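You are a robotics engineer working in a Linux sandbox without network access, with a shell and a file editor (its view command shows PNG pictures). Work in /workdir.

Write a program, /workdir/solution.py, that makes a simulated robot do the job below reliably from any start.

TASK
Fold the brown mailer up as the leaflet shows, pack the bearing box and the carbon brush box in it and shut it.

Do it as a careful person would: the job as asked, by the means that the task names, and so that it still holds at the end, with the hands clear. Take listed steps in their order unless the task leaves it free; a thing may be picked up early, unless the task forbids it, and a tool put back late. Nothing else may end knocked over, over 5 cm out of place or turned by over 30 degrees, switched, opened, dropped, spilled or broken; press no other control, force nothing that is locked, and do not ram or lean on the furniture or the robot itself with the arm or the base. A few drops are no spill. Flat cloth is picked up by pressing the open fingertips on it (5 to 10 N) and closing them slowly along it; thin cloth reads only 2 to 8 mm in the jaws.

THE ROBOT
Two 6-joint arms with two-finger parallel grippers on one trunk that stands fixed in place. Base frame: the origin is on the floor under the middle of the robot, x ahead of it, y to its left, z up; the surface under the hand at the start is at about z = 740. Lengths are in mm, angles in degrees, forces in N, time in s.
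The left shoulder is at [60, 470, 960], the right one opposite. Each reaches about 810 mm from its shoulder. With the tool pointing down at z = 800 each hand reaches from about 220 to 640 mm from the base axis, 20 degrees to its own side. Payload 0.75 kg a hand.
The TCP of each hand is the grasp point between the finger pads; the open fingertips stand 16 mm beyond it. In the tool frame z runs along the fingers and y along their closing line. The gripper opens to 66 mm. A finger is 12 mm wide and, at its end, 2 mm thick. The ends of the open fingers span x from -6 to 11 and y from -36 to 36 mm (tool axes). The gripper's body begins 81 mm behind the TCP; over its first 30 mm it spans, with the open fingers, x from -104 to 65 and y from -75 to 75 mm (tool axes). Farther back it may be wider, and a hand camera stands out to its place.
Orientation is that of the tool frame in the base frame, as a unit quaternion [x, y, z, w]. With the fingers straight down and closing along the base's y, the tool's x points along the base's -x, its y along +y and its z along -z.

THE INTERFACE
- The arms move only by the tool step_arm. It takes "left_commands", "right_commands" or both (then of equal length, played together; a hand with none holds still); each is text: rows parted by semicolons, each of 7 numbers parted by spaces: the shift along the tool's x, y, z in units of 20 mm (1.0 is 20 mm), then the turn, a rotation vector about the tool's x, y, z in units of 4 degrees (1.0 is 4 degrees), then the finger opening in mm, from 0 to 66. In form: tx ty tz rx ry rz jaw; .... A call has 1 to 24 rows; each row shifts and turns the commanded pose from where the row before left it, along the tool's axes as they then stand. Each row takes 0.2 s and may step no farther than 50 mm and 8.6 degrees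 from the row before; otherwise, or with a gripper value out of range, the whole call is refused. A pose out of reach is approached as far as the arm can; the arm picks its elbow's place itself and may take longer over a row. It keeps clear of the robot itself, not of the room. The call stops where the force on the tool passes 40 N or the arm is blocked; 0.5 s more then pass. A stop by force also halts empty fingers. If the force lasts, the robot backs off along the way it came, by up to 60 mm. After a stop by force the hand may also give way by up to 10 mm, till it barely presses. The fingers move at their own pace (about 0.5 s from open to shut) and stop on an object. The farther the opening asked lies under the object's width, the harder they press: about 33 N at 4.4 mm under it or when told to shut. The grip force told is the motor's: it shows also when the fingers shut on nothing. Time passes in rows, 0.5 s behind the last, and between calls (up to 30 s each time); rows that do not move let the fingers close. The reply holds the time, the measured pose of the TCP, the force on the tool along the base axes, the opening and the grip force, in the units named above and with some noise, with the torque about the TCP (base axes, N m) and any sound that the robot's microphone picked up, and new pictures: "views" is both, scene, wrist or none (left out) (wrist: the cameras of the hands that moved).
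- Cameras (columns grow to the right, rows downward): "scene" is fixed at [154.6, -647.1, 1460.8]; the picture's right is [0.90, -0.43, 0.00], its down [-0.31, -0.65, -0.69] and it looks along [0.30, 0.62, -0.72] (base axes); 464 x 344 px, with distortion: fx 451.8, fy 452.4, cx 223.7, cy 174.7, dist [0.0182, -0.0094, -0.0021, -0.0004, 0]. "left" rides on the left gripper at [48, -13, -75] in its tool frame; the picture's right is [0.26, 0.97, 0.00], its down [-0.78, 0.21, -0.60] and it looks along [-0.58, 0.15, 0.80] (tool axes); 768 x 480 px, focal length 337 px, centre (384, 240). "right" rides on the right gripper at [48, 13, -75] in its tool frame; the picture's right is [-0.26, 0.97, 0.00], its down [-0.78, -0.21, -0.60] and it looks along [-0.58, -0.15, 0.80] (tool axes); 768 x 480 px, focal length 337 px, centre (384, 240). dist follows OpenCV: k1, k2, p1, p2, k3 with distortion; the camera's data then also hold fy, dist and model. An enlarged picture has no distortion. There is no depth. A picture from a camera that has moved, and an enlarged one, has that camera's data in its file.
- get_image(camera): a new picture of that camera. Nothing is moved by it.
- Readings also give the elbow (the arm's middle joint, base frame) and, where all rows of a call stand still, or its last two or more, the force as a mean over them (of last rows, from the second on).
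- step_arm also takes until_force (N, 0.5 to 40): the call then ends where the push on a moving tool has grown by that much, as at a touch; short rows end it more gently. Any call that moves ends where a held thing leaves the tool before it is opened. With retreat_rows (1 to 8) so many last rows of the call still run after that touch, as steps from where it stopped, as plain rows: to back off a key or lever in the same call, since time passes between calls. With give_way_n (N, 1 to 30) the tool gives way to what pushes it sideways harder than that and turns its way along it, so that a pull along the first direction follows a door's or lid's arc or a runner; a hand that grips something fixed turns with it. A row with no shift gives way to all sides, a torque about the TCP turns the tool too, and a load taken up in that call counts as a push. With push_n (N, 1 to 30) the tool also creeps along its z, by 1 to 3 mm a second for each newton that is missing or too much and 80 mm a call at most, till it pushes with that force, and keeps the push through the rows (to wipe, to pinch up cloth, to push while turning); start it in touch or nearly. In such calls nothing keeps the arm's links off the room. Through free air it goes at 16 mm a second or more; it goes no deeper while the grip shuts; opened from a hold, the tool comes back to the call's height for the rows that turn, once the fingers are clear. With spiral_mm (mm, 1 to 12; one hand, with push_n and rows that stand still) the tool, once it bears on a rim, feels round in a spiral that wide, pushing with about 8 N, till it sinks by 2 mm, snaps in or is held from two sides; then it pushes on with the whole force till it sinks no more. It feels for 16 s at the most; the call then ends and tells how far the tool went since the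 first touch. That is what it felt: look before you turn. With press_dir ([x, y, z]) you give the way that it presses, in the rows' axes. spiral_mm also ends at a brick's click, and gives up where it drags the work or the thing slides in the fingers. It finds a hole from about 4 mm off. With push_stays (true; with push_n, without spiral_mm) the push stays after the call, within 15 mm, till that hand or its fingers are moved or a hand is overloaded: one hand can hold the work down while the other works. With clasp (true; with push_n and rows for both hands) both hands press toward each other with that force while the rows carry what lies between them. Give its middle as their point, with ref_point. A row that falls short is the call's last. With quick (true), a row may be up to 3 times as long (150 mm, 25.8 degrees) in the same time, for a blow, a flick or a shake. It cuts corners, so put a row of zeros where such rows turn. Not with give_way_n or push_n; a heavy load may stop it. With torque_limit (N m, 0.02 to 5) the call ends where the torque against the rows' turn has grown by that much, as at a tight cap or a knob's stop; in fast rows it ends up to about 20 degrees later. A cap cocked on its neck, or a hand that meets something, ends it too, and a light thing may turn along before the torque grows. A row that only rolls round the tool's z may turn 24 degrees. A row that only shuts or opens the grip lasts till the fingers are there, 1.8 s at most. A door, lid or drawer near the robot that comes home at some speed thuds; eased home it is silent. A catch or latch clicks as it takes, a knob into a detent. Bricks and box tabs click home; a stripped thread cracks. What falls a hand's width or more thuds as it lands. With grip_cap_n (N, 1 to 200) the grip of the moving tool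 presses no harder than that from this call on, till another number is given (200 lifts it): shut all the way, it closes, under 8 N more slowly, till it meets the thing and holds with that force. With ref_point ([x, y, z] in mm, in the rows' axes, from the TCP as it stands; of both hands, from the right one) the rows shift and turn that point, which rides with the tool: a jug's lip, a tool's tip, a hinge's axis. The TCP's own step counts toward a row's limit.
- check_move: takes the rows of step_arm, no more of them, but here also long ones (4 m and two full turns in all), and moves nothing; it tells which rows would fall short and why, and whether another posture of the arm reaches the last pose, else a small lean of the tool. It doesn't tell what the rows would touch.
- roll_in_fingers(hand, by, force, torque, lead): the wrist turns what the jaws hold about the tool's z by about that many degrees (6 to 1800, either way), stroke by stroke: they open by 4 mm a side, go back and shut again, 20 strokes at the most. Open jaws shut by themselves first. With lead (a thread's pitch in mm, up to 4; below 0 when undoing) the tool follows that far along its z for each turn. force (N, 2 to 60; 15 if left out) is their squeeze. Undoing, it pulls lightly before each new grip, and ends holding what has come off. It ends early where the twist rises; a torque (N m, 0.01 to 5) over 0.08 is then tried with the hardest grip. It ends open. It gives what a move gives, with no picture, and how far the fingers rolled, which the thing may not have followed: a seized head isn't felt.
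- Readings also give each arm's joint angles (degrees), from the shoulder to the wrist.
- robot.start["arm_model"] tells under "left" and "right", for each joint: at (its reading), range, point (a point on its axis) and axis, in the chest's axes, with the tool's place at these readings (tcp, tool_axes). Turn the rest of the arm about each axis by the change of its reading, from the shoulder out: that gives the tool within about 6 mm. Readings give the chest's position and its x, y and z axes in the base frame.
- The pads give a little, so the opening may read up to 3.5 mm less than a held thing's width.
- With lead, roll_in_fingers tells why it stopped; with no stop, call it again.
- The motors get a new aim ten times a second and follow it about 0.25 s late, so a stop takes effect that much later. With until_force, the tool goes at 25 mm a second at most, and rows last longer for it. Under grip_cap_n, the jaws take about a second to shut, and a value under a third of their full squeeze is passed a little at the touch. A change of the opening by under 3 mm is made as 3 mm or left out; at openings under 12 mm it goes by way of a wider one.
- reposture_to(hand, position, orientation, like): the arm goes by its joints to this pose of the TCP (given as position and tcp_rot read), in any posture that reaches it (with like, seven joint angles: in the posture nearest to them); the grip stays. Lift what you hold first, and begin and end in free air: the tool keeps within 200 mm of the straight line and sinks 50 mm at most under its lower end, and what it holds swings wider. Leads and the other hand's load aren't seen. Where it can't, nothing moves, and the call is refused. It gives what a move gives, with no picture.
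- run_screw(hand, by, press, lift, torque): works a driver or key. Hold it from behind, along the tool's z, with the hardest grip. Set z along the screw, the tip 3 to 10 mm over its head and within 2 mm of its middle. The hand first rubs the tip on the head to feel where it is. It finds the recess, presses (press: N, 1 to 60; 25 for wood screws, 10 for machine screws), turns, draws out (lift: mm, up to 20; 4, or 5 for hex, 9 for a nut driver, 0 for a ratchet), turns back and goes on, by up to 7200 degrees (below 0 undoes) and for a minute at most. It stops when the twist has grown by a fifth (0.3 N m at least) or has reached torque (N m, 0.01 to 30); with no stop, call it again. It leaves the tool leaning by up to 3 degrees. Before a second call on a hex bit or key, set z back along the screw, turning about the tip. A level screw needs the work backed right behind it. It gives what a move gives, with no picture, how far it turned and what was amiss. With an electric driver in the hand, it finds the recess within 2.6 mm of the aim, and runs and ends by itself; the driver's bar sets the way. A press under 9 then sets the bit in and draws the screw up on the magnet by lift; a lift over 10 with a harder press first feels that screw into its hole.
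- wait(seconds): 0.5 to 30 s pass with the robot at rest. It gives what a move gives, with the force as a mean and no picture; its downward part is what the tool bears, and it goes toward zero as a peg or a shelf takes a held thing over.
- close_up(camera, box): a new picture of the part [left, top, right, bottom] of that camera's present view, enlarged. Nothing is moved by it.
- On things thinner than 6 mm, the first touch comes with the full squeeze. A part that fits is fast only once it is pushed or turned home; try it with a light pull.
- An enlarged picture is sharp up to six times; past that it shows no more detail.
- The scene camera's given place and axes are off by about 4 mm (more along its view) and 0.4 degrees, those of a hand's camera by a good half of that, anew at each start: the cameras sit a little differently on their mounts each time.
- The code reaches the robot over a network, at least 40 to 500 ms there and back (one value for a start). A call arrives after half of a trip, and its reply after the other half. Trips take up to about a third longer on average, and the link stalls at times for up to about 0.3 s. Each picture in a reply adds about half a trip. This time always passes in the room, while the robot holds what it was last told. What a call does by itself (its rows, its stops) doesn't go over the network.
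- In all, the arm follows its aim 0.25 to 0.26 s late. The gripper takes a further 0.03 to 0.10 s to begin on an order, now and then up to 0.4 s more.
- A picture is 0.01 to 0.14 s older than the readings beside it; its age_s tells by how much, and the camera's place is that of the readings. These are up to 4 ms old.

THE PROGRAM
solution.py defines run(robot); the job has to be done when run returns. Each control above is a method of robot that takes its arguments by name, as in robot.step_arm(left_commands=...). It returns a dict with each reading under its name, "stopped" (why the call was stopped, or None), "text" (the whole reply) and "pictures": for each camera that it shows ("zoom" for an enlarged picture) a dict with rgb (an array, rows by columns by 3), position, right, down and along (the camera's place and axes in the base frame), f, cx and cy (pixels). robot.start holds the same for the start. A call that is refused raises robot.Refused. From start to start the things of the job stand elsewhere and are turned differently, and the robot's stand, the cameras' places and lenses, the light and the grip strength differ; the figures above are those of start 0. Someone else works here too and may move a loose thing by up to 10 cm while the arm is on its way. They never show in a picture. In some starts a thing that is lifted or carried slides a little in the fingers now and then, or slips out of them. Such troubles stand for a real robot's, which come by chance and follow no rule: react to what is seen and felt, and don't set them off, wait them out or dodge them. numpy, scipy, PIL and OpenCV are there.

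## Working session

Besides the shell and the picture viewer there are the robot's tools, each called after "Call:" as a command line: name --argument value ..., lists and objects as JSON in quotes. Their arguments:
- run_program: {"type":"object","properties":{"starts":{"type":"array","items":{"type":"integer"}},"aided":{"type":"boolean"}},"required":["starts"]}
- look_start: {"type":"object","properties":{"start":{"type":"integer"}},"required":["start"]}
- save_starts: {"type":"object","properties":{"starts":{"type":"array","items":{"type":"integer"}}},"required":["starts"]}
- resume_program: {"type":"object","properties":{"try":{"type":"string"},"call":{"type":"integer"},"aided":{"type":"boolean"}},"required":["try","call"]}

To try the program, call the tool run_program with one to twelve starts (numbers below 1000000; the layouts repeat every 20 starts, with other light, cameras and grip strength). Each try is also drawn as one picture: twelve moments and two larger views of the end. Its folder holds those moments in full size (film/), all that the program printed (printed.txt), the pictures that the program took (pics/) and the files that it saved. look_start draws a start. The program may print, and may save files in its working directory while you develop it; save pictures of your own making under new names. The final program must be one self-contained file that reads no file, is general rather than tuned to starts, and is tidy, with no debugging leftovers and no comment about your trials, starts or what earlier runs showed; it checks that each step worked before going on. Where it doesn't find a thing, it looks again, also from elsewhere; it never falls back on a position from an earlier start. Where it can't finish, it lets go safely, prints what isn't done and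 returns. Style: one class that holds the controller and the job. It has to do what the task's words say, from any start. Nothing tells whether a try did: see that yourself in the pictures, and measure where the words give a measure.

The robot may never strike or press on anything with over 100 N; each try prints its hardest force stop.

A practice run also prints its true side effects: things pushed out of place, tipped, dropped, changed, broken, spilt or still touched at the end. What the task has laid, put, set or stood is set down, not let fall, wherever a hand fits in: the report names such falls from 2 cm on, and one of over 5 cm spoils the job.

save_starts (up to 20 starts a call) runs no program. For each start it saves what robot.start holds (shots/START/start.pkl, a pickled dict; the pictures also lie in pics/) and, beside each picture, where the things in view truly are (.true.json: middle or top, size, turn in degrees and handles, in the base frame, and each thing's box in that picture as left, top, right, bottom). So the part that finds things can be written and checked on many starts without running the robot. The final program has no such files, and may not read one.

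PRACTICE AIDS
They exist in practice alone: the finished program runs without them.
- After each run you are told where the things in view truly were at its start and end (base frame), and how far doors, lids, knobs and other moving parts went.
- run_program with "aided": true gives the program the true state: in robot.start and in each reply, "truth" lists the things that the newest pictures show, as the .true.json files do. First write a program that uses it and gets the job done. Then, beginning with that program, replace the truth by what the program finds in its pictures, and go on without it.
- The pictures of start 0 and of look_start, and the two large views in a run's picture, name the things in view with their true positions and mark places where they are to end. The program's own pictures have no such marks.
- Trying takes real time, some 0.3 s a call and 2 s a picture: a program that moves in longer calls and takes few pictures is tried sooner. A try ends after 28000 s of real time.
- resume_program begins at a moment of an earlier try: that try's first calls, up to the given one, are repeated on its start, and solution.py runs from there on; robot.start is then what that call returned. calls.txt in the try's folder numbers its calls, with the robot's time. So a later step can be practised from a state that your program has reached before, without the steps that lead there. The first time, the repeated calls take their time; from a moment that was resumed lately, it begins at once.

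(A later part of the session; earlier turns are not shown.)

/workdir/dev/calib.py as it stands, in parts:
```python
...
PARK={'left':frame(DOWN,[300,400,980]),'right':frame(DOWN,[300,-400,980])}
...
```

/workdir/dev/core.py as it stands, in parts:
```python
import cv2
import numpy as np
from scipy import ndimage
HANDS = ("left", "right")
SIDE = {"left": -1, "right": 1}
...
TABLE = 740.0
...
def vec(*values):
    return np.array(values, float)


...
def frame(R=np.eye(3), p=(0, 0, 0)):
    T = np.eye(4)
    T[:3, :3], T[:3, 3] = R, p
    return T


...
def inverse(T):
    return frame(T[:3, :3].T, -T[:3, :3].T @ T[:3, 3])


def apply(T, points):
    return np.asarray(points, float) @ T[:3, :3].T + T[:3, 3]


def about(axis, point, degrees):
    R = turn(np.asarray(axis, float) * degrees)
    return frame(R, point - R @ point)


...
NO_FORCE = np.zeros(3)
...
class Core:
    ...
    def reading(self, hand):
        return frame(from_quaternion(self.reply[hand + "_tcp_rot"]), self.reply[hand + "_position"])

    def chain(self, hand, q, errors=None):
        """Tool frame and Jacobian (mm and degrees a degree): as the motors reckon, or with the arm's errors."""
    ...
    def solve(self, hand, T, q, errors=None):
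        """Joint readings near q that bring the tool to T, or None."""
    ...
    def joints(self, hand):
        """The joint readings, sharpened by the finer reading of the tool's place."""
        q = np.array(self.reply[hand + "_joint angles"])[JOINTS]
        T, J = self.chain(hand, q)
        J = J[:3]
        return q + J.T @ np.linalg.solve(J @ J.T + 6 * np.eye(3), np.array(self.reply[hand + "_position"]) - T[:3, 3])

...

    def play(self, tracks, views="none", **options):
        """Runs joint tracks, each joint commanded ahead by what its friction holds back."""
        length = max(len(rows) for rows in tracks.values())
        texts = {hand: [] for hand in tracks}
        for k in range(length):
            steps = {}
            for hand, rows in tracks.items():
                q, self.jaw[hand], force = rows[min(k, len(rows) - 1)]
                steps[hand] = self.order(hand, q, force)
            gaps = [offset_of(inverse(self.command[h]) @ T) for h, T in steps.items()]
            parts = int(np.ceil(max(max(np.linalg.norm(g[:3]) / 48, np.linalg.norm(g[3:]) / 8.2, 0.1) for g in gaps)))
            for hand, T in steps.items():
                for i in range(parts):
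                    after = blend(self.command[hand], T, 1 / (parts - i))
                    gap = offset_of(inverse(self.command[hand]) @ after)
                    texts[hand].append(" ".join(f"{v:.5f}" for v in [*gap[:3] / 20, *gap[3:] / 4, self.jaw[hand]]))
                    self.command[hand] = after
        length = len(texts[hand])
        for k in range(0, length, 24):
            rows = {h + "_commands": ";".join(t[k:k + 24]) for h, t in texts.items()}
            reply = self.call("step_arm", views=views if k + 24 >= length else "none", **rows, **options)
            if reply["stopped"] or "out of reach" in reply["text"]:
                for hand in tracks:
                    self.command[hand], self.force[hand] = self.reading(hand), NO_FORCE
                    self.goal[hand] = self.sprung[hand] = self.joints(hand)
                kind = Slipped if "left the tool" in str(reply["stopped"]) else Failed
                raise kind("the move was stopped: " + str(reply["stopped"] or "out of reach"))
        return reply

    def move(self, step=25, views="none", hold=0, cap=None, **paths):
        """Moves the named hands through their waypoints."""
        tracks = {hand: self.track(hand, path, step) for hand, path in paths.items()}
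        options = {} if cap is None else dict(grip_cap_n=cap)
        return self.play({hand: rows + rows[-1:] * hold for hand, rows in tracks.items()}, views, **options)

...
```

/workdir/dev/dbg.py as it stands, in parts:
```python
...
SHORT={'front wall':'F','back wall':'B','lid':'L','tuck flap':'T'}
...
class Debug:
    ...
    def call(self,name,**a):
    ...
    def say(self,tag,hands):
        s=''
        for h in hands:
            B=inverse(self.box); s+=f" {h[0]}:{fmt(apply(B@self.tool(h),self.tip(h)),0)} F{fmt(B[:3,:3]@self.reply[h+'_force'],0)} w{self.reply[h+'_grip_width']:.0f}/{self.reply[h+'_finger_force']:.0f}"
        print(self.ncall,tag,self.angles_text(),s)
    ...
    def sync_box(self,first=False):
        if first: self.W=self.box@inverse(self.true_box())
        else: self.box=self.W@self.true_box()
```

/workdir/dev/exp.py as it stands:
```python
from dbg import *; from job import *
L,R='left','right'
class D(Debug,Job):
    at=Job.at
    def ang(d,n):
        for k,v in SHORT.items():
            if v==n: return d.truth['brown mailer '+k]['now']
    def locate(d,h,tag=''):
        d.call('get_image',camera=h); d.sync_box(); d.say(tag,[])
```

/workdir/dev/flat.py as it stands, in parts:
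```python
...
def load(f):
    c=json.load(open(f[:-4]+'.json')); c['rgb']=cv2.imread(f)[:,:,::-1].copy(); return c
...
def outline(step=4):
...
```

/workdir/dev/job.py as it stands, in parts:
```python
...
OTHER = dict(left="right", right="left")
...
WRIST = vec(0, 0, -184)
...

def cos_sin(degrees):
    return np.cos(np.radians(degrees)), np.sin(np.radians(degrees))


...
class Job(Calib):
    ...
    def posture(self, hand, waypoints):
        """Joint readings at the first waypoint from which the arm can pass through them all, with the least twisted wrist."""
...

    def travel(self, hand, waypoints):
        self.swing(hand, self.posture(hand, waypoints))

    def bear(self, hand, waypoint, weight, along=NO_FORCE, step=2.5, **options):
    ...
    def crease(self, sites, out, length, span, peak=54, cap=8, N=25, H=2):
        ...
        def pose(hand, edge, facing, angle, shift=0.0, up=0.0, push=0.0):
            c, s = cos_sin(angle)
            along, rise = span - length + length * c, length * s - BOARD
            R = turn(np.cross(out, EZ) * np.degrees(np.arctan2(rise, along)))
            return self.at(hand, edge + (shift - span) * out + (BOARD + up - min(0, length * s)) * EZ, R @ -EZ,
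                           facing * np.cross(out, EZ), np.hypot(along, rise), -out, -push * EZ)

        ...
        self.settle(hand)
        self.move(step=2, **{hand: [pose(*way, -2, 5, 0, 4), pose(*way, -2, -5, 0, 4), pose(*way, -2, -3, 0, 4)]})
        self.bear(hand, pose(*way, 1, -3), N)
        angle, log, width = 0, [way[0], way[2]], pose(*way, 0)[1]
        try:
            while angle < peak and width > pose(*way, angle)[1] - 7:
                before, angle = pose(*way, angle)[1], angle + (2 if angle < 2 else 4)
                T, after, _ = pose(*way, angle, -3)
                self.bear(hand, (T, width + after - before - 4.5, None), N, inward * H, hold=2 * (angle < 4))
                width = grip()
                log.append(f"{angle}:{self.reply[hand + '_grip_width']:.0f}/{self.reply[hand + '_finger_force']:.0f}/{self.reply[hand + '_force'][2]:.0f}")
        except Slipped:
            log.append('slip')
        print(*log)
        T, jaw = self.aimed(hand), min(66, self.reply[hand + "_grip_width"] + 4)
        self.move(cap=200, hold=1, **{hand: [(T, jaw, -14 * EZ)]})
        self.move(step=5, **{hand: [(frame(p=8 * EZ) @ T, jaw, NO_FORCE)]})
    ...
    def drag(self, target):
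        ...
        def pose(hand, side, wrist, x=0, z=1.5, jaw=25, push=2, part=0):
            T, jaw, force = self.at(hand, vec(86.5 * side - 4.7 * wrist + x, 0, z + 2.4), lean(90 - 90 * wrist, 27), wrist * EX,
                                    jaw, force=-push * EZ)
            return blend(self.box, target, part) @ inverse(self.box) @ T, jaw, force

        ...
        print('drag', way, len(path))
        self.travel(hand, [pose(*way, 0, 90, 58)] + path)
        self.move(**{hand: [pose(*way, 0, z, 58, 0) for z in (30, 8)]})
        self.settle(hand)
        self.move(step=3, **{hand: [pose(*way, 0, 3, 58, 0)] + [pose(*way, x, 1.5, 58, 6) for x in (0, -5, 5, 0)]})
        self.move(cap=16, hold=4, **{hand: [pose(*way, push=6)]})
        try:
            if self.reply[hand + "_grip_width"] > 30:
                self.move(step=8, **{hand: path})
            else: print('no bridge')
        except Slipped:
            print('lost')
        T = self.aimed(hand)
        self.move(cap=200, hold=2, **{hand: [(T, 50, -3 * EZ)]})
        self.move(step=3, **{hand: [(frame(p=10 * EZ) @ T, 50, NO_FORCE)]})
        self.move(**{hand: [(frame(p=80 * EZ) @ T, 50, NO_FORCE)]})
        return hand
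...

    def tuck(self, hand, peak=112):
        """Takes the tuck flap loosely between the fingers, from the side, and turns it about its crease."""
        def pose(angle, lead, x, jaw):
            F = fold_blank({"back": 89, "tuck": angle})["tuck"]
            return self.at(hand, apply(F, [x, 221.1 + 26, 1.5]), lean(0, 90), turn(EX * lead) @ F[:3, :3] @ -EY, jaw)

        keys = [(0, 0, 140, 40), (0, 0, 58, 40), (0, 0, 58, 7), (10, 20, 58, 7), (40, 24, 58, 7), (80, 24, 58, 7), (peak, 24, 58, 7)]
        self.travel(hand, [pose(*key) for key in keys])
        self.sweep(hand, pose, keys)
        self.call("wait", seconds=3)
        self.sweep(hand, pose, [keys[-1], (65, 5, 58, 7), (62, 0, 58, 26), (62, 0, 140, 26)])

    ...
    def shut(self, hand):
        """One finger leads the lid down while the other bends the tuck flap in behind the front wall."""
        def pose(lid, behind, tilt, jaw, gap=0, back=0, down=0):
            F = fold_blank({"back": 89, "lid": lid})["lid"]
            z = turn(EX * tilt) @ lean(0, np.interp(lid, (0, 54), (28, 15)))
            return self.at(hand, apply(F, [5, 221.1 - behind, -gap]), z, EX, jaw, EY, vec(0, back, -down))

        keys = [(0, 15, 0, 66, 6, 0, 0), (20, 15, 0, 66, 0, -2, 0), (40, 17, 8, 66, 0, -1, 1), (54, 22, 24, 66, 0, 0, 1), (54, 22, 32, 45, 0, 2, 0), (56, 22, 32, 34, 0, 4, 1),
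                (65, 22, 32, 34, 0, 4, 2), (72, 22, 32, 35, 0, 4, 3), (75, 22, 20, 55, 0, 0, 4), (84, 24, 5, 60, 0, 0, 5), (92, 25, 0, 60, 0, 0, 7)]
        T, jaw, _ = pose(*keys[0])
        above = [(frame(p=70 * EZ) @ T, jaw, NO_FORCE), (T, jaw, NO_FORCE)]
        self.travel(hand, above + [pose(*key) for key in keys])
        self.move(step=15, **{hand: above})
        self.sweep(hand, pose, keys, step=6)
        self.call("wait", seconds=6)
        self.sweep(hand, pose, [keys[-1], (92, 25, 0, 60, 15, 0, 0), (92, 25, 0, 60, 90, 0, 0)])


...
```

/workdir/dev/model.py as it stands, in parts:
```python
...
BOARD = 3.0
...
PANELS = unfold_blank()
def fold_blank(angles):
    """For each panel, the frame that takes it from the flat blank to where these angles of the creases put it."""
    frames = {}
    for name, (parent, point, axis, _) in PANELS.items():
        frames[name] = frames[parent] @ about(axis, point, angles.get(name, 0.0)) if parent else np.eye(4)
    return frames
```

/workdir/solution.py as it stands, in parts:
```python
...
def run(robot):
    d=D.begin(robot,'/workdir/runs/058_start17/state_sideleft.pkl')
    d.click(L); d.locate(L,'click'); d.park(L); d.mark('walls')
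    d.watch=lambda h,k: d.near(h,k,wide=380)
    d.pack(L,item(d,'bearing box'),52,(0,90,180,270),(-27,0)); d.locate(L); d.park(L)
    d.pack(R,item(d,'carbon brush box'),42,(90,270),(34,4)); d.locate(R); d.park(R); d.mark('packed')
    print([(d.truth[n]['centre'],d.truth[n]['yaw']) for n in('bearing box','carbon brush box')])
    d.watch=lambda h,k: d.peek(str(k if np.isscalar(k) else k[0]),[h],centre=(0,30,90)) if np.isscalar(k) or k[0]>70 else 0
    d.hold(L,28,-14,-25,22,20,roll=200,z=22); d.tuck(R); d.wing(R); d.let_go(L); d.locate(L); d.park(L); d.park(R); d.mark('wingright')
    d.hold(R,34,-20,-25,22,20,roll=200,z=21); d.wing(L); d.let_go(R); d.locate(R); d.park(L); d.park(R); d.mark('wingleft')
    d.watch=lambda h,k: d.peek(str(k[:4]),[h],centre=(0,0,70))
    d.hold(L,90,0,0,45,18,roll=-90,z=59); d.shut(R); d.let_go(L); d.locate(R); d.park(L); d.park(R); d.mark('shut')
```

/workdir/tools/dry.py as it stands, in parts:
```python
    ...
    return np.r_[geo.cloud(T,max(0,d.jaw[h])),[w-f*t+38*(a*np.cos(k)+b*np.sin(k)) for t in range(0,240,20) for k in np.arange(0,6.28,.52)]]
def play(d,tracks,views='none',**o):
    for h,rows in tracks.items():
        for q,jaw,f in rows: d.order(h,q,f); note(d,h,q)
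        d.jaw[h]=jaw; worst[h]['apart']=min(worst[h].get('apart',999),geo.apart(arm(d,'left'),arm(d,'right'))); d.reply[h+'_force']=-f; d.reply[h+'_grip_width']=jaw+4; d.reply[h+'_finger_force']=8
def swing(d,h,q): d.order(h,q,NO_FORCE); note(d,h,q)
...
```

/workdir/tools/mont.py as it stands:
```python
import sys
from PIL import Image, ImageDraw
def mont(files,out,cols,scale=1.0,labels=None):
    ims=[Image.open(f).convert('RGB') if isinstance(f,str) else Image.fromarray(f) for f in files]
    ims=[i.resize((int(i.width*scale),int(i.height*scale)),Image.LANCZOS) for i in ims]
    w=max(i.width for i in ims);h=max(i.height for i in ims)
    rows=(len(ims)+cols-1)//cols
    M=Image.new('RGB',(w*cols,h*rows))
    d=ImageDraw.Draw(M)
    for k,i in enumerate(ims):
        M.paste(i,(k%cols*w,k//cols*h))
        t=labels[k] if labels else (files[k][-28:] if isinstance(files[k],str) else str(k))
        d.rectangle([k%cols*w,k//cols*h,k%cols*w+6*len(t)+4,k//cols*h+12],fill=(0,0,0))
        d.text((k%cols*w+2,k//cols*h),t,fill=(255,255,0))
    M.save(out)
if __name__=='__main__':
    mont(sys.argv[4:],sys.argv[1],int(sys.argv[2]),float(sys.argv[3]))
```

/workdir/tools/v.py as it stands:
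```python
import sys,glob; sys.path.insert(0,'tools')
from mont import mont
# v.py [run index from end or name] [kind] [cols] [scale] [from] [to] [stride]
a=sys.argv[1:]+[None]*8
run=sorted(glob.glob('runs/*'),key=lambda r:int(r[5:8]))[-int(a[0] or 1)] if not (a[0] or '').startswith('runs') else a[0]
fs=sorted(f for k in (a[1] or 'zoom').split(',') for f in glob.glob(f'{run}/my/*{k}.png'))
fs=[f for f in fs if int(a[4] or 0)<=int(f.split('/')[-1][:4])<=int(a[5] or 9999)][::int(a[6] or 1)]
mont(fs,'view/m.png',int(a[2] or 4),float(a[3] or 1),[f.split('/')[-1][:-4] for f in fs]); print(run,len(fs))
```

Call:
resume_program --try "058_start17" --call 467 --aided true

```text
start 17: the program crashed; ended at 842 s after 39 calls; force stops 1, the hardest at 40 N; side effects: mailer back is still touched; boxed brushes is still touched; picture: runs/059_start17/film.png
truly, at the start (base frame, mm): brown mailer middle [345.0, 23.0, 741.0], turned -87.0 degrees; bearing box middle [443.0, 352.0, 749.0], turned 171.0 degrees; brown mailer inside top [349.0, 24.0, 743.0], turned -87.0 degrees; carbon brush box middle [431.0, -275.0, 748.0], turned 22.0 degrees; brown mailer right outer wall middle [352.0, -97.0, 741.0], turned to -0.0 degrees (shut 90.0, open 0.0); brown mailer right wall top middle [354.0, -128.0, 741.0], turned to 0.0 degrees (shut 90.0, open 0.0); brown mailer right inner wall middle [356.0, -159.0, 741.0], turned to 0.0 degrees (shut 90.0, open 0.0); brown mailer right front ear middle [269.0, -96.0, 741.0], turned to -0.0 degrees (shut 90.0, open 0.0); brown mailer right back ear middle [434.0, -86.0, 741.0], turned to 0.0 degrees (shut 90.0, open 0.0); brown mailer front wall middle [262.0, 19.0, 741.0], turned to 0.0 degrees (shut 90.0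, open 0.0); brown mailer back wall middle [429.0, 28.0, 741.0], turned to -0.0 degrees (shut 90.0, open 0.0); brown mailer left inner wall middle [335.0, 205.0, 741.0], turned to 0.0 degrees (shut 90.0, open 0.0); brown mailer right lid wing middle [518.0, -69.0, 741.0], turned to 0.0 degrees (shut 90.0, open 0.0); brown mailer left wall top middle [337.0, 175.0, 741.0], turned to 0.0 degrees (shut 90.0, open 0.0); brown mailer left back ear middle [421.0, 143.0, 741.0], turned to 0.0 degrees (shut 90.0, open 0.0); brown mailer left outer wall middle [338.0, 144.0, 741.0], turned to -0.0 degrees (shut 90.0, open 0.0)
truly, at the end (base frame, mm): brown mailer middle [252.0, -21.0, 794.0], turned -91.0 degrees; bearing box middle [375.0, 35.0, 749.0], turned -85.0 degrees; brown mailer inside top [252.0, -21.0, 798.0], turned -91.0 degrees; carbon brush box middle [263.0, -63.0, 861.0], turned 7.0 degrees; brown mailer back wall middle [246.0, -21.0, 856.0], turned to 91.4 degrees (shut 90.0, open 0.0); brown mailer right inner wall middle [225.0, -107.0, 803.0], turned to 86.1 degrees (shut 90.0, open 0.0); brown mailer right outer wall middle [225.0, -114.0, 803.0], turned to 89.5 degrees (shut 90.0, open 0.0); brown mailer right wall top middle [200.0, -111.0, 813.0], turned to 93.2 degrees (shut 90.0, open 0.0); brown mailer lid middle [168.0, -20.0, 883.0], turned to -0.0 degrees (shut 90.0, open 0.0); brown mailer right lid wing middle [166.0, -122.0, 883.0], turned to 1.1 degrees (shut 90.0, open 0.0); brown mailer front wall middle [207.0, -20.0, 750.0], turned to 90.4 degrees (shut 90.0, open 0.0); brown mailer left back ear middle [241.0, 69.0, 832.0], turned to 89.5 degrees (shut 90.0, open 0.0); brown mailer left inner wall middle [227.0, 66.0, 804.0],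 turned to 92.4 degrees (shut 90.0, open 0.0); brown mailer left outer wall middle [228.0, 73.0, 803.0], turned to 89.5 degrees (shut 90.0, open 0.0); brown mailer tuck flap middle [94.0, -19.0, 909.0], turned to -0.8 degrees (shut 90.0, open 0.0); brown mailer left front ear middle [218.0, 70.0, 773.0], turned to 89.5 degrees (shut 90.0, open 0.0)
truly, parts that move: brown mailer right outer wall turns from 90 (shut) to 0 (open) degrees: -0 at the start, -0 to 90.5 on the way, 89.5 at the end; brown mailer right wall top turns from 90 (shut) to 0 (open) degrees: 0 at the start, 0 to 95.1 on the way, 93.2 at the end; brown mailer right inner wall turns from 90 (shut) to 0 (open) degrees: 0 at the start, 0 to 86.1 on the way, 86.1 at the end; brown mailer right front ear turns from 90 (shut) to 0 (open) degrees: -0 at the start, -0 to 89.5 on the way, 89.5 at the end; brown mailer right back ear turns from 90 (shut) to 0 (open) degrees: 0 at the start, 0 to 89.5 on the way, 89.5 at the end; brown mailer front wall turns from 90 (shut) to 0 (open) degrees: 0 at the start, 0 to 90.4 on the way, 90.4 at the end; brown mailer back wall turns from 90 (shut) to 0 (open) degrees: -0 at the start, -0 to 91.4 on the way, 91.4 at the end; brown mailer left inner wall turns from 90 (shut) to 0 (open) degrees: 0 at the start, 0 to 92.4 on the way, 92.4 at the end
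473 SOUND click, click
476 click B89 li92 lt88 box[368, 8, 741]-86 
MARK walls call 477
pack ('left', 0)
486 1  box[368, 8, 741]-86  l:(-339,100,115) F(-0,-1,-4) w52/21
490 2 B91 L2 rt93 box[286, -22, 780]-80 tilt43  l:(-26,0,74) F(1,1,-0) w52/21
494  lw10 L0 box[242, -35, 802]-85 tilt95 
pack ('right', 270)
504 1  box[242, -35, 802]-85 tilt95  r:(253,166,115) F(1,-1,-3) w40/21
Traceback (most recent call last):
  File "solution.py", line 10, in run
    d.pack(R,item(d,'carbon brush box'),42,(90,270),(34,4)); d.locate(R); d.park(R); d.mark('packed')
    ~~~~~~^^^^^^^^^^^^^^^^^^^^^^^^^^^^^^^^^^^^^^^^^^^^^^^^^
  File "/workdir/dev/job.py", line 364, in pack
    self.move(**{hand: [pose(target, 65, 0)]})
    ~~~~~~~~~^^^^^^^^^^^^^^^^^^^^^^^^^^^^^^^^^
  File "/workdir/dev/core.py", line 312, in move
    return self.play({hand: rows + rows[-1:] * hold for hand, rows in tracks.items()}, views, **options)
           ~~~~~~~~~^^^^^^^^^^^^^^^^^^^^^^^^^^^^^^^^^^^^^^^^^^^^^^^^^^^^^^^^^^^^^^^^^^^^^^^^^^^^^^^^^^^^
  File "/workdir/dev/core.py", line 305, in play
    raise kind("the move was stopped: " + str(reply["stopped"] or "out of reach"))
core.Failed: the move was stopped: stopped in row 3 (right hand): the force on the tool passed its limit at 40 N (the readings are from after the stop); the commanded pose is now the measured one
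```

```bash
cd /workdir
python - <<'E'
s=open('dev/job.py').read()
s=s.replace('''    def travel(self, hand, waypoints):
        self.swing(hand, self.posture(hand, waypoints))
''','''    def arm_points(self, hand, q):
        """Points on the gripper and along the forearm."""
        T = self.chain(hand, q, self.errors[hand])[0]
        wrist, elbow = apply(T, WRIST), self.elbow(hand, q)
        return np.r_[apply(T, SHELL), [wrist + (elbow - wrist) * f for f in np.linspace(0, 1, 12)]]

    def elbow(self, hand, q):
        m = self.model[hand]
        T = about(m["axes"][0], m["points"][0], q[0] - m["zero"][0]) @ about(m["axes"][1], m["points"][1], q[1] - m["zero"][1])
        return apply(T, m["points"][2])

    def room(self, hand, q, things):
        """How far the arm at q keeps from each set of points, and from what lies on the bench."""
        T = self.chain(hand, q, self.errors[hand])[0]
        wrist, line = apply(T, WRIST), self.elbow(hand, q) - apply(T, WRIST)
        gaps = [apply(T, SHELL)[:, 2].min() - TABLE - 30]
        for points in things:
            local = apply(inverse(T), points)[:, None]
            body = np.linalg.norm(local - np.clip(local, BLOCKS[:, ::2], BLOCKS[:, 1::2]), axis=2).min()
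            along = np.clip((points - wrist) @ line / (line @ line), 0, 1)
            gaps.append(min(body, np.linalg.norm(points - wrist - along[:, None] * line, axis=1).min() - 40))
        return np.array(gaps)

    def go(self, hand, goal):
        """Swings to the joint readings, if need be by way of places higher up and farther out."""
        things = apply(self.box, surface(self.angles)), self.arm_points(OTHER[hand], self.goal[OTHER[hand]])
        start = self.goal[hand]
        need = np.minimum(28, np.minimum(self.room(hand, start, things), self.room(hand, goal, things)) - 3)

        def aside(q):
            T = self.chain(hand, q, self.errors[hand])[0]
            found = [self.solve(hand, frame(p=(x, -SIDE[hand] * y, z)) @ T, q, self.errors[hand])
                     for x, y, z in ((0, 0, 70), (-20, 100, 50), (-50, 50, 160), (-30, 210, 110))]
            return [[]] + [[q] for q in found if q is not None]

        def slack(route):
            legs = [np.linspace(a, b, int(np.abs(b - a).max() / 5) + 2) for a, b in zip([start] + route, route)]
            return min((self.room(hand, q, things) - need).min() for q in np.concatenate(legs))

        best, route = slack([goal]), [goal]
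        if best < 0:
            for other in sorted((a + b + [goal] for a in aside(start) for b in aside(goal)), key=len)[1:]:
                best, route = max((best, route), (slack(other), other), key=lambda pair: pair[0])
                if best >= 0:
                    break
            print('go', hand, len(route), round(best), need.round())
        for q in route:
            self.swing(hand, q)

    def park(self, hand):
        self.go(hand, self.solve(hand, PARK[hand], vec(15, -15, 120, 0, 75, 15), self.errors[hand]))

    def travel(self, hand, waypoints):
        self.go(hand, self.posture(hand, waypoints))
''')
s=s.replace('''

def cos_sin(''','''# The gripper as blocks in the tool's frame (x, y and z from and to): fingers, rail, two cameras and wrist.
BLOCKS = np.array([(-8, 16, -40, 40, -10, 16), (-27, 29, -60, 60, -72, -10), (-30, 30, -75, 75, -103, -72), (38, 65, -28, 28, -98, -68),
                   (-118, -30, -21, 21, -140, -90), (-35, 35, -38, 38, -215, -103)], float)
SHELL = np.array([(x, y, z) for b in BLOCKS for x in np.linspace(*b[:2], 3) for y in np.linspace(*b[2:4], 4) for z in np.linspace(*b[4:], 3)])


def cos_sin(''',1)
open('dev/job.py','w').write(s)
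s=open('dev/model.py').read()
s+='''

def spots(outline, step):
    """Points that cover a panel of the flat blank."""
    low, high = outline.min(0), outline.max(0)
    grid = [(x, y) for x in np.arange(low[0] + step / 2, high[0], step) for y in np.arange(low[1] + step / 2, high[1], step)]
    contour = outline[:, :2].astype(np.float32)
    inner = [(x, y, BOARD / 2) for x, y in grid if cv2.pointPolygonTest(contour, (float(x), float(y)), False) > 0]
    return np.array(inner + [p for a, b in zip(outline, np.roll(outline, 1, 0)) for p in np.linspace(a, b, int(np.linalg.norm(b - a) / step) + 2)[1:]])


SPOTS = {name: spots(panel[3], 22) for name, panel in PANELS.items()}


def surface(angles):
    return np.concatenate([apply(T, SPOTS[name]) for name, T in fold_blank(angles).items()])
'''
open('dev/model.py','w').write(s)
open('dev/exp.py','w').write('''from dbg import *; from job import *
L,R='left','right'
NAMES={'front wall':'front','back wall':'back','lid':'lid','tuck flap':'tuck'}
for s_ in HANDS: NAMES.update({s_+' '+a:s_+' '+b for a,b in(('front ear','front ear'),('back ear','back ear'),('outer wall','outer'),('wall top','top'),('inner wall','inner'),('lid wing','wing'))})
class D(Debug,Job):
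    at=Job.at
    @property
    def angles(d): return {v:d.truth['brown mailer '+k]['now'] for k,v in NAMES.items() if 'brown mailer '+k in d.truth}
    def ang(d,n):
        for k,v in SHORT.items():
            if v==n: return d.truth['brown mailer '+k]['now']
    def locate(d,h,tag=''):
        d.call('get_image',camera=h); d.sync_box(); d.say(tag,[])
''')
E
sed -i "s#058_start17/state_sideleft#059_start17/state_walls#; /d.click(L)/d" solution.py; time python tools/dry.py
```

```text
pack ('left', 0)
go left 2 8 [28. 28. 28.]
go left 2 3 [28. 28. 28.]
pack ('right', 270)
go right 2 28 [28. 28. 28.]
go right 2 11 [28. 28. 28.]
dry packed {'left': {'q5': 40, 'q6': 109, 'q4': 17, 'strain': -24, 'apart': 300}, 'right': {'q5': 22, 'q6': 169, 'q4': 16, 'strain': -26, 'apart': 288}}
[([443.0, 352.0, 749.0], 171.0), ([431.0, -275.0, 748.0], 22.0)]
go left 2 3 [28. 26. 28.]
go right 2 3 [28. 25. 28.]
go left 2 3 [28. 26. 28.]
dry wingright {'left': {'q5': 23, 'q6': 153, 'q4': 3, 'strain': -52, 'apart': 158}, 'right': {'q5': 55, 'q6': 137, 'q4': 96, 'strain': -90, 'apart': 77}}
dry wingleft {'right': {'q5': 24, 'q6': 141, 'q4': 8, 'strain': -58, 'apart': 165}, 'left': {'q5': 53, 'q6': 147, 'q4': 108, 'strain': -99, 'apart': 83}}
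go right 2 3 [28. 28. 28.]
dry shut {'left': {'q5': 31, 'q6': 34, 'q4': 83, 'strain': -94, 'apart': 65}, 'right': {'q5': 28, 'q6': 54, 'q4': 48, 'strain': -16, 'apart': 26}}
real	0m2.454s
user	0m2.357s
sys	0m0.203s
```

Call:
resume_program --try "059_start17" --call 477 --aided true

```text
start 17: the program crashed; ended at 900 s after 59 calls; force stops 0; side effects: boxed bearing is still touched; picture: runs/060_start17/film.png
truly, at the start (base frame, mm): brown mailer middle [345.0, 23.0, 741.0], turned -87.0 degrees; bearing box middle [443.0, 352.0, 749.0], turned 171.0 degrees; brown mailer inside top [349.0, 24.0, 743.0], turned -87.0 degrees; carbon brush box middle [431.0, -275.0, 748.0], turned 22.0 degrees; brown mailer right outer wall middle [352.0, -97.0, 741.0], turned to -0.0 degrees (shut 90.0, open 0.0); brown mailer right wall top middle [354.0, -128.0, 741.0], turned to 0.0 degrees (shut 90.0, open 0.0); brown mailer right inner wall middle [356.0, -159.0, 741.0], turned to 0.0 degrees (shut 90.0, open 0.0); brown mailer right front ear middle [269.0, -96.0, 741.0], turned to -0.0 degrees (shut 90.0, open 0.0); brown mailer right back ear middle [434.0, -86.0, 741.0], turned to 0.0 degrees (shut 90.0, open 0.0); brown mailer front wall middle [262.0, 19.0, 741.0], turned to 0.0 degrees (shut 90.0, open 0.0); brown mailer back wall middle [429.0, 28.0, 741.0], turned to -0.0 degrees (shut 90.0, open 0.0); brown mailer left inner wall middle [335.0, 205.0, 741.0], turned to 0.0 degrees (shut 90.0, open 0.0); brown mailer right lid wing middle [518.0, -69.0, 741.0], turned to 0.0 degrees (shut 90.0, open 0.0); brown mailer left wall top middle [337.0, 175.0, 741.0], turned to 0.0 degrees (shut 90.0, open 0.0); brown mailer left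 back ear middle [421.0, 143.0, 741.0], turned to 0.0 degrees (shut 90.0, open 0.0); brown mailer left outer wall middle [338.0, 144.0, 741.0], turned to -0.0 degrees (shut 90.0, open 0.0)
truly, at the end (base frame, mm): brown mailer middle [368.0, 8.0, 741.0], turned -86.0 degrees; bearing box middle [365.0, 39.0, 752.0], turned -86.0 degrees; brown mailer inside top [372.0, 9.0, 743.0], turned -86.0 degrees; carbon brush box middle [375.0, -26.0, 751.0], turned 4.0 degrees; brown mailer left inner wall middle [362.0, 95.0, 770.0], turned to 91.8 degrees (shut 90.0, open 0.0); brown mailer front wall middle [311.0, 5.0, 769.0], turned to 89.8 degrees (shut 90.0, open 0.0); brown mailer left wall top middle [362.0, 98.0, 797.0], turned to 87.4 degrees (shut 90.0, open 0.0); brown mailer left outer wall middle [362.0, 102.0, 769.0], turned to 89.5 degrees (shut 90.0, open 0.0); brown mailer tuck flap middle [404.0, 11.0, 917.0], turned to 62.6 degrees (shut 90.0, open 0.0); brown mailer right lid wing middle [433.0, -90.0, 853.0], turned to -4.6 degrees (shut 90.0, open 0.0); brown mailer lid middle [425.0, 12.0, 851.0], turned to 0.3 degrees (shut 90.0, open 0.0); brown mailer left lid wing middle [415.0, 113.0, 853.0], turned to 10.5 degrees (shut 90.0, open 0.0); brown mailer right wall top middle [374.0, -82.0, 796.0], turned to 93.4 degrees (shut 90.0, open 0.0); brown mailer right inner wall middle [374.0, -78.0, 769.0], turned to 85.8 degrees (shut 90.0, open 0.0); brown mailer right front ear middle [342.0, -84.0, 768.0], turned to 89.5 degrees (shut 90.0, open 0.0); brown mailer right outer wall middle [374.0, -85.0, 769.0], turned to 89.5 degrees (shut 90.0, open 0.0)
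truly, parts that move: brown mailer right outer wall turns from 90 (shut) to 0 (open) degrees: -0 at the start, -0 to 89.5 on the way, 89.5 at the end; brown mailer right wall top turns from 90 (shut) to 0 (open) degrees: 0 at the start, 0 to 93.5 on the way, 93.4 at the end; brown mailer right inner wall turns from 90 (shut) to 0 (open) degrees: 0 at the start, 0 to 85.8 on the way, 85.8 at the end; brown mailer right front ear turns from 90 (shut) to 0 (open) degrees: -0 at the start, -0 to 89.5 on the way, 89.5 at the end; brown mailer right back ear turns from 90 (shut) to 0 (open) degrees: 0 at the start, 0 to 89.5 on the way, 89.5 at the end; brown mailer front wall turns from 90 (shut) to 0 (open) degrees: 0 at the start, 0 to 89.8 on the way, 89.8 at the end; brown mailer back wall turns from 90 (shut) to 0 (open) degrees: -0 at the start, -0 to 89.5 on the way, 89.5 at the end; brown mailer left inner wall turns from 90 (shut) to 0 (open) degrees: 0 at the start, 0 to 99.6 on the way, 91.8 at the end
pack ('left', 0)
486 1  box[368, 8, 741]-86  l:(-338,98,114) F(0,-0,-4) w52/21
go left 2 8 [28. 28. 28.]
493 2  box[368, 8, 741]-86  l:(-27,-1,72) F(5,3,-3) w52/21
497   box[368, 8, 741]-86 
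go left 2 3 [28. 28. 28.]
pack ('right', 270)
508 1  box[368, 8, 741]-86  r:(286,42,115) F(1,-0,-3) w40/21
go right 2 28 [28. 28. 28.]
513 2  box[368, 8, 741]-86  r:(34,4,73) F(5,-3,0) w40/21
517   box[368, 8, 741]-86 
go right 2 11 [28. 28. 28.]
MARK packed call 519
[([368.0, 36.0, 752.0], -86.0), ([375.0, -26.0, 751.0], 4.0)]
go left 2 3 [28. 26. 28.]
532 80 L1 T73 box[368, 8, 741]-86  r:(58,33,175) F(0,-1,7) w10/9
534 112 rw-18 T110 box[368, 8, 741]-86  r:(58,34,159) F(1,-5,4) w9/6
Traceback (most recent call last):
  File "solution.py", line 12, in run
    d.hold(L,28,-14,-25,22,20,roll=200,z=22); d.tuck(R); d.wing(R); d.let_go(L); d.locate(L); d.park(L); d.park(R); d.mark('wingright')
                                              ~~~~~~^^^
  File "/workdir/dev/job.py", line 437, in tuck
    self.sweep(hand, pose, [keys[-1], (65, 5, 58, 7), (62, 0, 58, 26), (62, 0, 140, 26)])
    ~~~~~~~~~~^^^^^^^^^^^^^^^^^^^^^^^^^^^^^^^^^^^^^^^^^^^^^^^^^^^^^^^^^^^^^^^^^^^^^^^^^^^
  File "/workdir/dev/job.py", line 209, in sweep
    self.move(step=step, **{hand: [pose(*key) for key in between([a, b], parts)]})
    ~~~~~~~~~^^^^^^^^^^^^^^^^^^^^^^^^^^^^^^^^^^^^^^^^^^^^^^^^^^^^^^^^^^^^^^^^^^^^^
  File "/workdir/dev/core.py", line 312, in move
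    return self.play({hand: rows + rows[-1:] * hold for hand, rows in tracks.items()}, views, **options)
           ~~~~~~~~~^^^^^^^^^^^^^^^^^^^^^^^^^^^^^^^^^^^^^^^^^^^^^^^^^^^^^^^^^^^^^^^^^^^^^^^^^^^^^^^^^^^^
  File "/workdir/dev/core.py", line 305, in play
    raise kind("the move was stopped: " + str(reply["stopped"] or "out of reach"))
core.Slipped: the move was stopped: stopped in row 16 (right hand): the held thing left the tool; the commanded pose is now the measured one
```

```bash
cd /workdir
python - <<'E'
s=open('dev/core.py').read()
s=s.replace('def play(self, tracks, views="none", **options):','def play(self, tracks, views="none", carrying=False, **options):')
s=s.replace('''        texts = {hand: [] for hand in tracks}
''','''        texts, source = {hand: [] for hand in tracks}, []
''')
s=s.replace('''            for hand, T in steps.items():
                for i in range(parts):''','''            source += [k] * parts
            for hand, T in steps.items():
                for i in range(parts):''')
s=s.replace('''                kind = Slipped if "left the tool" in str(reply["stopped"]) else Failed
''','''                kind = Slipped if "left the tool" in str(reply["stopped"]) else Failed
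                if kind is Slipped and not carrying:
                    done = source[k + int(re.search(r"row (\\d+)", reply["stopped"])[1]) - 1]
                    return self.play({hand: rows[min(done, len(rows) - 1):] for hand, rows in tracks.items()}, views, **options)
''')
s=s.replace('''def move(self, step=25, views="none", hold=0, cap=None, **paths):''','''def move(self, step=25, views="none", hold=0, cap=None, carrying=False, **paths):''')
s=s.replace("for hand, rows in tracks.items()}, views, **options)\n\n    def settle","for hand, rows in tracks.items()}, views, carrying, **options)\n\n    def settle")
s=s.replace("import cv2\n","import re\n\nimport cv2\n",1)
open('dev/core.py','w').write(s)
s=open('dev/job.py').read()
s=s.replace("N, inward * H, hold=2 * (angle < 4))","N, inward * H, hold=2 * (angle < 4), carrying=True)")
s=s.replace("self.move(step=8, **{hand: path})","self.move(step=8, carrying=True, **{hand: path})")
s=s.replace("221.1 + 26, 1.5","221.1 + 29, 1.5")
open('dev/job.py','w').write(s)
s=open('tools/dry.py').read()
s=s.replace("def play(d,tracks,views='none',**o)","def play(d,tracks,views='none',carrying=0,**o)")
open('tools/dry.py','w').write(s)
E
sed -i "s#059_start17/state_walls#060_start17/state_packed#; /d.pack(/d" solution.py; python tools/dry.py
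```

```text
[([368.0, 36.0, 752.0], -86.0), ([375.0, -26.0, 751.0], 4.0)]
go left 2 3 [28. 26. 28.]
go right 2 3 [28. 28. 28.]
go left 2 3 [28. 26. 28.]
dry wingright {'left': {'q5': 23, 'q6': 153, 'q4': 3, 'strain': -52, 'apart': 158}, 'right': {'q5': 55, 'q6': 137, 'q4': 96, 'strain': -87, 'apart': 77}}
dry wingleft {'right': {'q5': 24, 'q6': 141, 'q4': 8, 'strain': -58, 'apart': 165}, 'left': {'q5': 53, 'q6': 147, 'q4': 108, 'strain': -99, 'apart': 83}}
go right 2 3 [28. 28. 28.]
dry shut {'left': {'q5': 31, 'q6': 34, 'q4': 83, 'strain': -94, 'apart': 65}, 'right': {'q5': 28, 'q6': 54, 'q4': 48, 'strain': -16, 'apart': 26}}
```

Call:
resume_program --try "060_start17" --call 519 --aided true

```text
start 17: the program ran to its end; ended at 1046 s after 103 calls; force stops 0; side effects: none; picture: runs/061_start17/film.png
truly, at the start (base frame, mm): brown mailer middle [345.0, 23.0, 741.0], turned -87.0 degrees; bearing box middle [443.0, 352.0, 749.0], turned 171.0 degrees; brown mailer inside top [349.0, 24.0, 743.0], turned -87.0 degrees; carbon brush box middle [431.0, -275.0, 748.0], turned 22.0 degrees; brown mailer right outer wall middle [352.0, -97.0, 741.0], turned to -0.0 degrees (shut 90.0, open 0.0); brown mailer right wall top middle [354.0, -128.0, 741.0], turned to 0.0 degrees (shut 90.0, open 0.0); brown mailer right inner wall middle [356.0, -159.0, 741.0], turned to 0.0 degrees (shut 90.0, open 0.0); brown mailer right front ear middle [269.0, -96.0, 741.0], turned to -0.0 degrees (shut 90.0, open 0.0); brown mailer right back ear middle [434.0, -86.0, 741.0], turned to 0.0 degrees (shut 90.0, open 0.0); brown mailer front wall middle [262.0, 19.0, 741.0], turned to 0.0 degrees (shut 90.0, open 0.0); brown mailer back wall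 middle [429.0, 28.0, 741.0], turned to -0.0 degrees (shut 90.0, open 0.0); brown mailer left inner wall middle [335.0, 205.0, 741.0], turned to 0.0 degrees (shut 90.0, open 0.0); brown mailer right lid wing middle [518.0, -69.0, 741.0], turned to 0.0 degrees (shut 90.0, open 0.0); brown mailer left wall top middle [337.0, 175.0, 741.0], turned to 0.0 degrees (shut 90.0, open 0.0); brown mailer left back ear middle [421.0, 143.0, 741.0], turned to 0.0 degrees (shut 90.0, open 0.0); brown mailer left outer wall middle [338.0, 144.0, 741.0], turned to -0.0 degrees (shut 90.0, open 0.0)
truly, at the end (base frame, mm): brown mailer middle [348.0, 21.0, 742.0], turned -116.0 degrees; bearing box middle [362.0, 48.0, 752.0], turned -114.0 degrees; brown mailer inside top [351.0, 20.0, 743.0], turned -116.0 degrees; carbon brush box middle [336.0, -14.0, 751.0], turned -24.0 degrees; black plug middle [310.0, -368.0, 770.0], turned -90.0 degrees; green plug middle [348.0, -368.0, 770.0], turned -90.0 degrees; brown plug middle [386.0, -368.0, 770.0], turned -90.0 degrees; blue plug middle [424.0, -368.0, 770.0], turned -90.0 degrees; folded work shorts middle [412.0, 587.0, 764.0], turned -89.0 degrees; folded work shorts middle [403.0, 582.0, 748.0], turned -91.0 degrees; brown mailer right lid wing middle [315.0, -76.0, 831.0], turned to -11.9 degrees (shut 90.0, open 0.0); brown mailer left lid wing middle [383.0, 96.0, 811.0], turned to 87.8 degrees (shut 90.0, open 0.0); brown mailer left wall top middle [387.0, 103.0, 797.0], turned to 87.4 degrees (shut 90.0, open 0.0); brown mailer tuck flap middle [300.0, 44.0, 872.0], turned to -4.4 degrees (shut 90.0, open 0.0); brown mailer left outer wall middle [388.0, 106.0, 769.0], turned to 89.5 degrees (shut 90.0, open 0.0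); brown mailer left inner wall middle [385.0, 99.0, 770.0], turned to 91.8 degrees (shut 90.0, open 0.0)
truly, parts that move: brown mailer right outer wall turns from 90 (shut) to 0 (open) degrees: -0 at the start, -0 to 89.5 on the way, 89.5 at the end; brown mailer right wall top turns from 90 (shut) to 0 (open) degrees: 0 at the start, 0 to 95.1 on the way, 95 at the end; brown mailer right inner wall turns from 90 (shut) to 0 (open) degrees: 0 at the start, 0 to 86 on the way, 85.4 at the end; brown mailer right front ear turns from 90 (shut) to 0 (open) degrees: -0 at the start, -0 to 89.5 on the way, 89.5 at the end; brown mailer right back ear turns from 90 (shut) to 0 (open) degrees: 0 at the start, 0 to 89.5 on the way, 89.5 at the end; brown mailer front wall turns from 90 (shut) to 0 (open) degrees: 0 at the start, 0 to 89.9 on the way, 89.8 at the end; brown mailer back wall turns from 90 (shut) to 0 (open) degrees: -0 at the start, -0 to 91.4 on the way, 89.7 at the end; brown mailer left inner wall turns from 90 (shut) to 0 (open) degrees: 0 at the start, 0 to 92 on the way, 91.8 at the end
[([368.0, 36.0, 752.0], -86.0), ([375.0, -26.0, 751.0], 4.0)]
go left 2 3 [28. 26. 28.]
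532 80 L1 T76 box[368, 8, 741]-86  r:(57,30,174) F(0,-1,4) w10/6
534 112 rw-15 T111 box[368, 8, 741]-86  r:(57,32,158) F(1,-6,4) w9/5
go right 2 5 [28. 28. 28.]
545 90 L3 rt93 T52 box[348, 18, 741]-99  r:(84,23,104) F(2,-2,1) w45/0
547 105  box[347, 18, 741]-99  r:(76,25,105) F(2,-3,2) w42/0
549 120  box[347, 18, 741]-99  r:(68,29,106) F(3,-4,2) w32/0
551 150  box[347, 18, 741]-99  r:(57,40,106) F(2,-3,2) w16/0
554 0 B91 rw2 box[334, 20, 741]-111  r:(58,18,106) F(-2,5,-2) w64/0
558  L-1 T50 box[347, 20, 741]-117 
go right 2 0 [28. 22. 28.]
MARK wingright call 561
571 90 lw84 L3 box[347, 20, 741]-116  l:(-88,24,105) F(-3,6,-3) w44/0
573 105 lw104 L-1 T52 box[347, 20, 741]-116  l:(-77,26,107) F(-3,-3,0) w41/0
575 120 lw117 box[347, 20, 741]-116  l:(-71,30,108) F(-3,3,-2) w32/0
577 150 lw150 box[347, 20, 741]-116  l:(-59,43,108) F(-3,-3,3) w18/1
580 0 lw86 box[347, 20, 741]-116  l:(-56,17,107) F(-1,5,-3) w64/0
584   box[348, 20, 741]-116 
MARK wingleft call 586
594 (20, 15, 0, 66) L15 box[348, 21, 741]-116  r:(5,29,146) F(5,2,0) w66/0
596 (40, 17, 8, 66) L35 box[347, 21, 741]-116  r:(4,1,132) F(5,1,1) w66/1
598 (54, 22, 24, 66) lw88 L48 box[347, 21, 741]-116  r:(3,-10,113) F(6,2,3) w66/1
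600 (54, 22, 32, 45) L40 T75 box[347, 21, 742]-116  r:(3,-5,120) F(10,-0,8) w50/17
602 (56, 22, 32, 34)  box[347, 21, 741]-116  r:(3,-8,117) F(-1,-7,13) w50/21
604 (65, 22, 32, 34) L48 T68 box[347, 21, 741]-116  r:(3,-15,111) F(6,-4,14) w52/20
606 (72, 22, 32, 35) B89 L57 rw-2 T58 box[348, 21, 741]-116  r:(3,-23,100) F(6,-6,15) w56/21
608 (75, 22, 20, 55) L70 rw-12 T19 box[348, 21, 741]-116  r:(2,-30,90) F(-7,-3,5) w58/10
610 (84, 24, 5, 60) L84 rw-21 rt95 T-15 box[348, 21, 741]-116  r:(4,-34,69) F(-9,-4,2) w62/3
612 (92, 25, 0, 60) L90 rw-25 T-30 box[348, 21, 741]-116  r:(4,-34,59) F(0,-3,16) w60/0
615 (92, 25, 0, 60) L82 rw-20 T-19 box[348, 21, 741]-116  r:(4,-33,73) F(1,-3,-0) w61/1
617 (92, 25, 0, 60) L57 rw-12 T-4 box[348, 21, 741]-116  r:(5,-29,146) F(0,-0,-3) w60/0
620   box[348, 21, 742]-116 
MARK shut call 622
```

```bash
cd /workdir && python - <<'E'
import pickle,numpy as np
np.set_printoptions(suppress=True,precision=0,linewidth=200)
f=open('runs/061_start17/log.pkl','rb')
while True:
    try: r=pickle.load(f)
    except EOFError: break
    p=r['reply']
    if 533<r['n']<556 and r['name']!='close_up': print(r['n'],r['name'],p['time_s'],np.array(p['right_position']),np.array(p['right_joint angles']),np.array(p['right_force']),p['right_grip_width'],'L',np.array(p['left_position']),np.array(p['left_force']),p['stopped'])
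E
python tools/v.py 1 zoom 3 0.6 530 556 1
```

```text
535 wait 894.9 [379. -55. 890.] [  32.   42.    0.  104.  -71.  -77. -101.] [-4. -2.  2.] 8.8 L [342.  44. 774.] [ 2. -0. 22.] None
536 step_arm 898.0 [375. -55. 905.] [ 32.  39.   0. 106. -71. -76. -58.] [-1. -1.  2.] 6.5 L [342.  44. 774.] [-3.  3.  7.] stopped in row 11 (right hand): the held thing left the tool; the commanded pose is now the measured one
537 step_arm 900.0 [379. -56. 921.] [ 32.  38.   0. 105. -72. -76. -33.] [-0.  2. -5.] 6.8 L [342.  44. 774.] [-0. -1.  2.] None
538 step_arm 901.6 [382. -55. 927.] [ 32.  37.   0. 105. -72. -76. -24.] [-2. -1. -3.] 26.2 L [342.  44. 774.] [-0.  0.  1.] None
539 step_arm 904.7 [ 389. -138.  926.] [ 21.  34.   0. 112. -80. -83. -27.] [ 4.  1. -2.] 26.2 L [342.  44. 774.] [-0. -0.  0.] None
540 reposture_to 906.4 [ 341. -188. 1074.] [ 15.   4.   0. 122. -88. -83.  -4.] [ 4.  2. -1.] 26.2 L [342.  44. 774.] [-0. -0. -0.] None
541 reposture_to 910.8 [ 447. -163.  906.] [  17.   31.    0.  102.   79.   67. -128.] [1. 0. 2.] 26.2 L [342.  44. 774.] [ 1. -0.  0.] None
542 step_arm 913.3 [ 436. -108.  842.] [  24.   41.    0.   99.   87.   61. -134.] [-4. -2.  1.] 0.0 L [342.  44. 774.] [ 0. -0.  1.] None
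543 step_arm 914.9 [ 417. -114.  841.] [  25.   39.    0.  104.   89.   61. -138.] [ 4. -1. -3.] 22.0 L [341.  43. 774.] [-0. -0.  1.] None
544 step_arm 917.0 [405. -81. 843.] [  30.   39.    0.  103.   92.   58. -136.] [-2. -2.  1.] 45.0 L [341.  43. 774.] [-1. -0.  0.] None
546 step_arm 919.5 [405. -72. 843.] [  30.   39.    0.  102.   93.   58. -136.] [-3. -3.  2.] 42.0 L [341.  43. 774.] [-0.  1. -0.] None
548 step_arm 921.5 [403. -65. 844.] [  31.   40.    0.  101.   93.   57. -135.] [-4. -3.  2.] 32.0 L [341.  43. 774.] [0. 0. 1.] None
550 step_arm 923.4 [406. -53. 845.] [  32.   40.    0.   99.   94.   56. -134.] [-3. -3.  2.] 16.0 L [341.  43. 774.] [ 1. -1. -0.] None
552 wait 928.6 [406. -52. 845.] [  33.   40.    0.   98.   94.   56. -134.] [-2. -2.  2.] 16.0 L [341.  43. 774.] [ 0. -0.  0.] None
553 step_arm 930.6 [383. -56. 845.] [  34.   38.    0.  104.   96.   56. -137.] [ 5.  2. -2.] 63.8 L [341.  43. 774.] [ 0.  0. -2.] None
555 step_arm 933.6 [ 391. -134.  873.] [  23.   30.    0.  112.   88.   62. -137.] [ 3.  2. -2.] 64.0 L [341.  43. 774.] [1. 0. 0.] None
runs/061_start17 7
```

View /workdir/view/m.png

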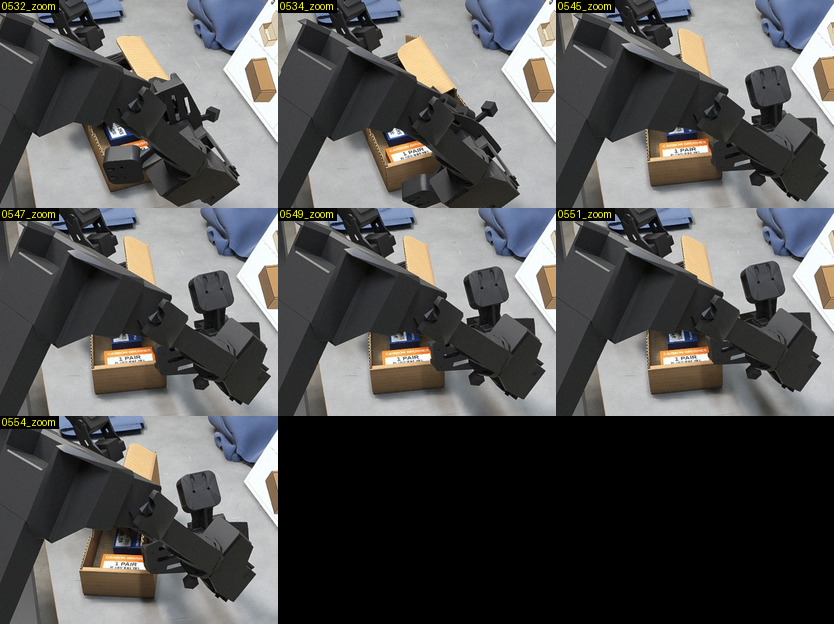

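```bash
cd /workdir
python - <<'E'
s=open('dev/core.py').read()
a=s.index('                for hand in tracks:\n                    self.command[hand], self.force'); b=s.index('                raise kind(')
s=s[:a]+'''                tracks = {hand: [(self.goal[hand], self.jaw[hand], self.force[hand])] for hand in HANDS} | tracks
                for hand in HANDS:
                    self.command[hand], self.force[hand] = self.reading(hand), NO_FORCE
                    self.goal[hand] = self.sprung[hand] = self.joints(hand)
                kind = Slipped if "left the tool" in str(reply["stopped"]) else Failed
                if kind is Slipped:
                    done = source[k + int(re.search(r"row (\\d+)", reply["stopped"])[1]) - 1]
                    rest = {hand: rows[min(done, len(rows) - 1):] for hand, rows in tracks.items()}
                    if not carrying:
                        return self.play(rest, views, **options)
'''+s[b:]
open('dev/core.py','w').write(s)
s=open('dev/job.py').read()
a=s.index('        keys = [(0, 15, 0, 66, 6, 0, 0)'); b=s.index('        T, jaw, _ = pose(*keys[0])\n        above = [(frame(p=70')
s=s[:a]+'''        keys = [(0, 12, 0, 34, 44, 0, 0), (25, 26, 0, 34, 31, -2, 0), (50, 34, 0, 34, 22, -1, 1), (55, 11, 2, 34, 1, 0, 2),
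                (56, 17, 16, 34, 0, 2, 2), (56, 22, 27, 29, 0, 5, 2), (65, 22, 34, 29, 0, 5, 2), (73, 22, 39, 29, 0, 5, 3),
                (76, 22, 22, 52, 0, 0, 4), (84, 24, 5, 56, 0, 0, 5), (92, 25, 0, 56, 0, 0, 7)]
'''+s[b:]
s=s.replace("[keys[-1], (92, 25, 0, 60, 15, 0, 0), (92, 25, 0, 60, 90, 0, 0)]","[keys[-1], (92, 25, 0, 56, 15, 0, 0), (92, 25, 0, 56, 90, 0, 0)]")
s=s.replace("(65, 5, 58, 7), (62, 0, 58, 26), (62, 0, 140, 26)])","(62, 5, 58, 7), (58, 0, 58, 28), (58, 0, 140, 28)])")
s=s.replace("def tuck(self, hand, peak=112)","def tuck(self, hand, peak=115)")
open('dev/job.py','w').write(s)
E
python tools/dry.py | tail -1
```

```text
dry shut {'left': {'q5': 31, 'q6': 34, 'q4': 83, 'strain': -94, 'apart': 64}, 'right': {'q5': 28, 'q6': 54, 'q4': 65, 'strain': 16, 'apart': 25}}
```

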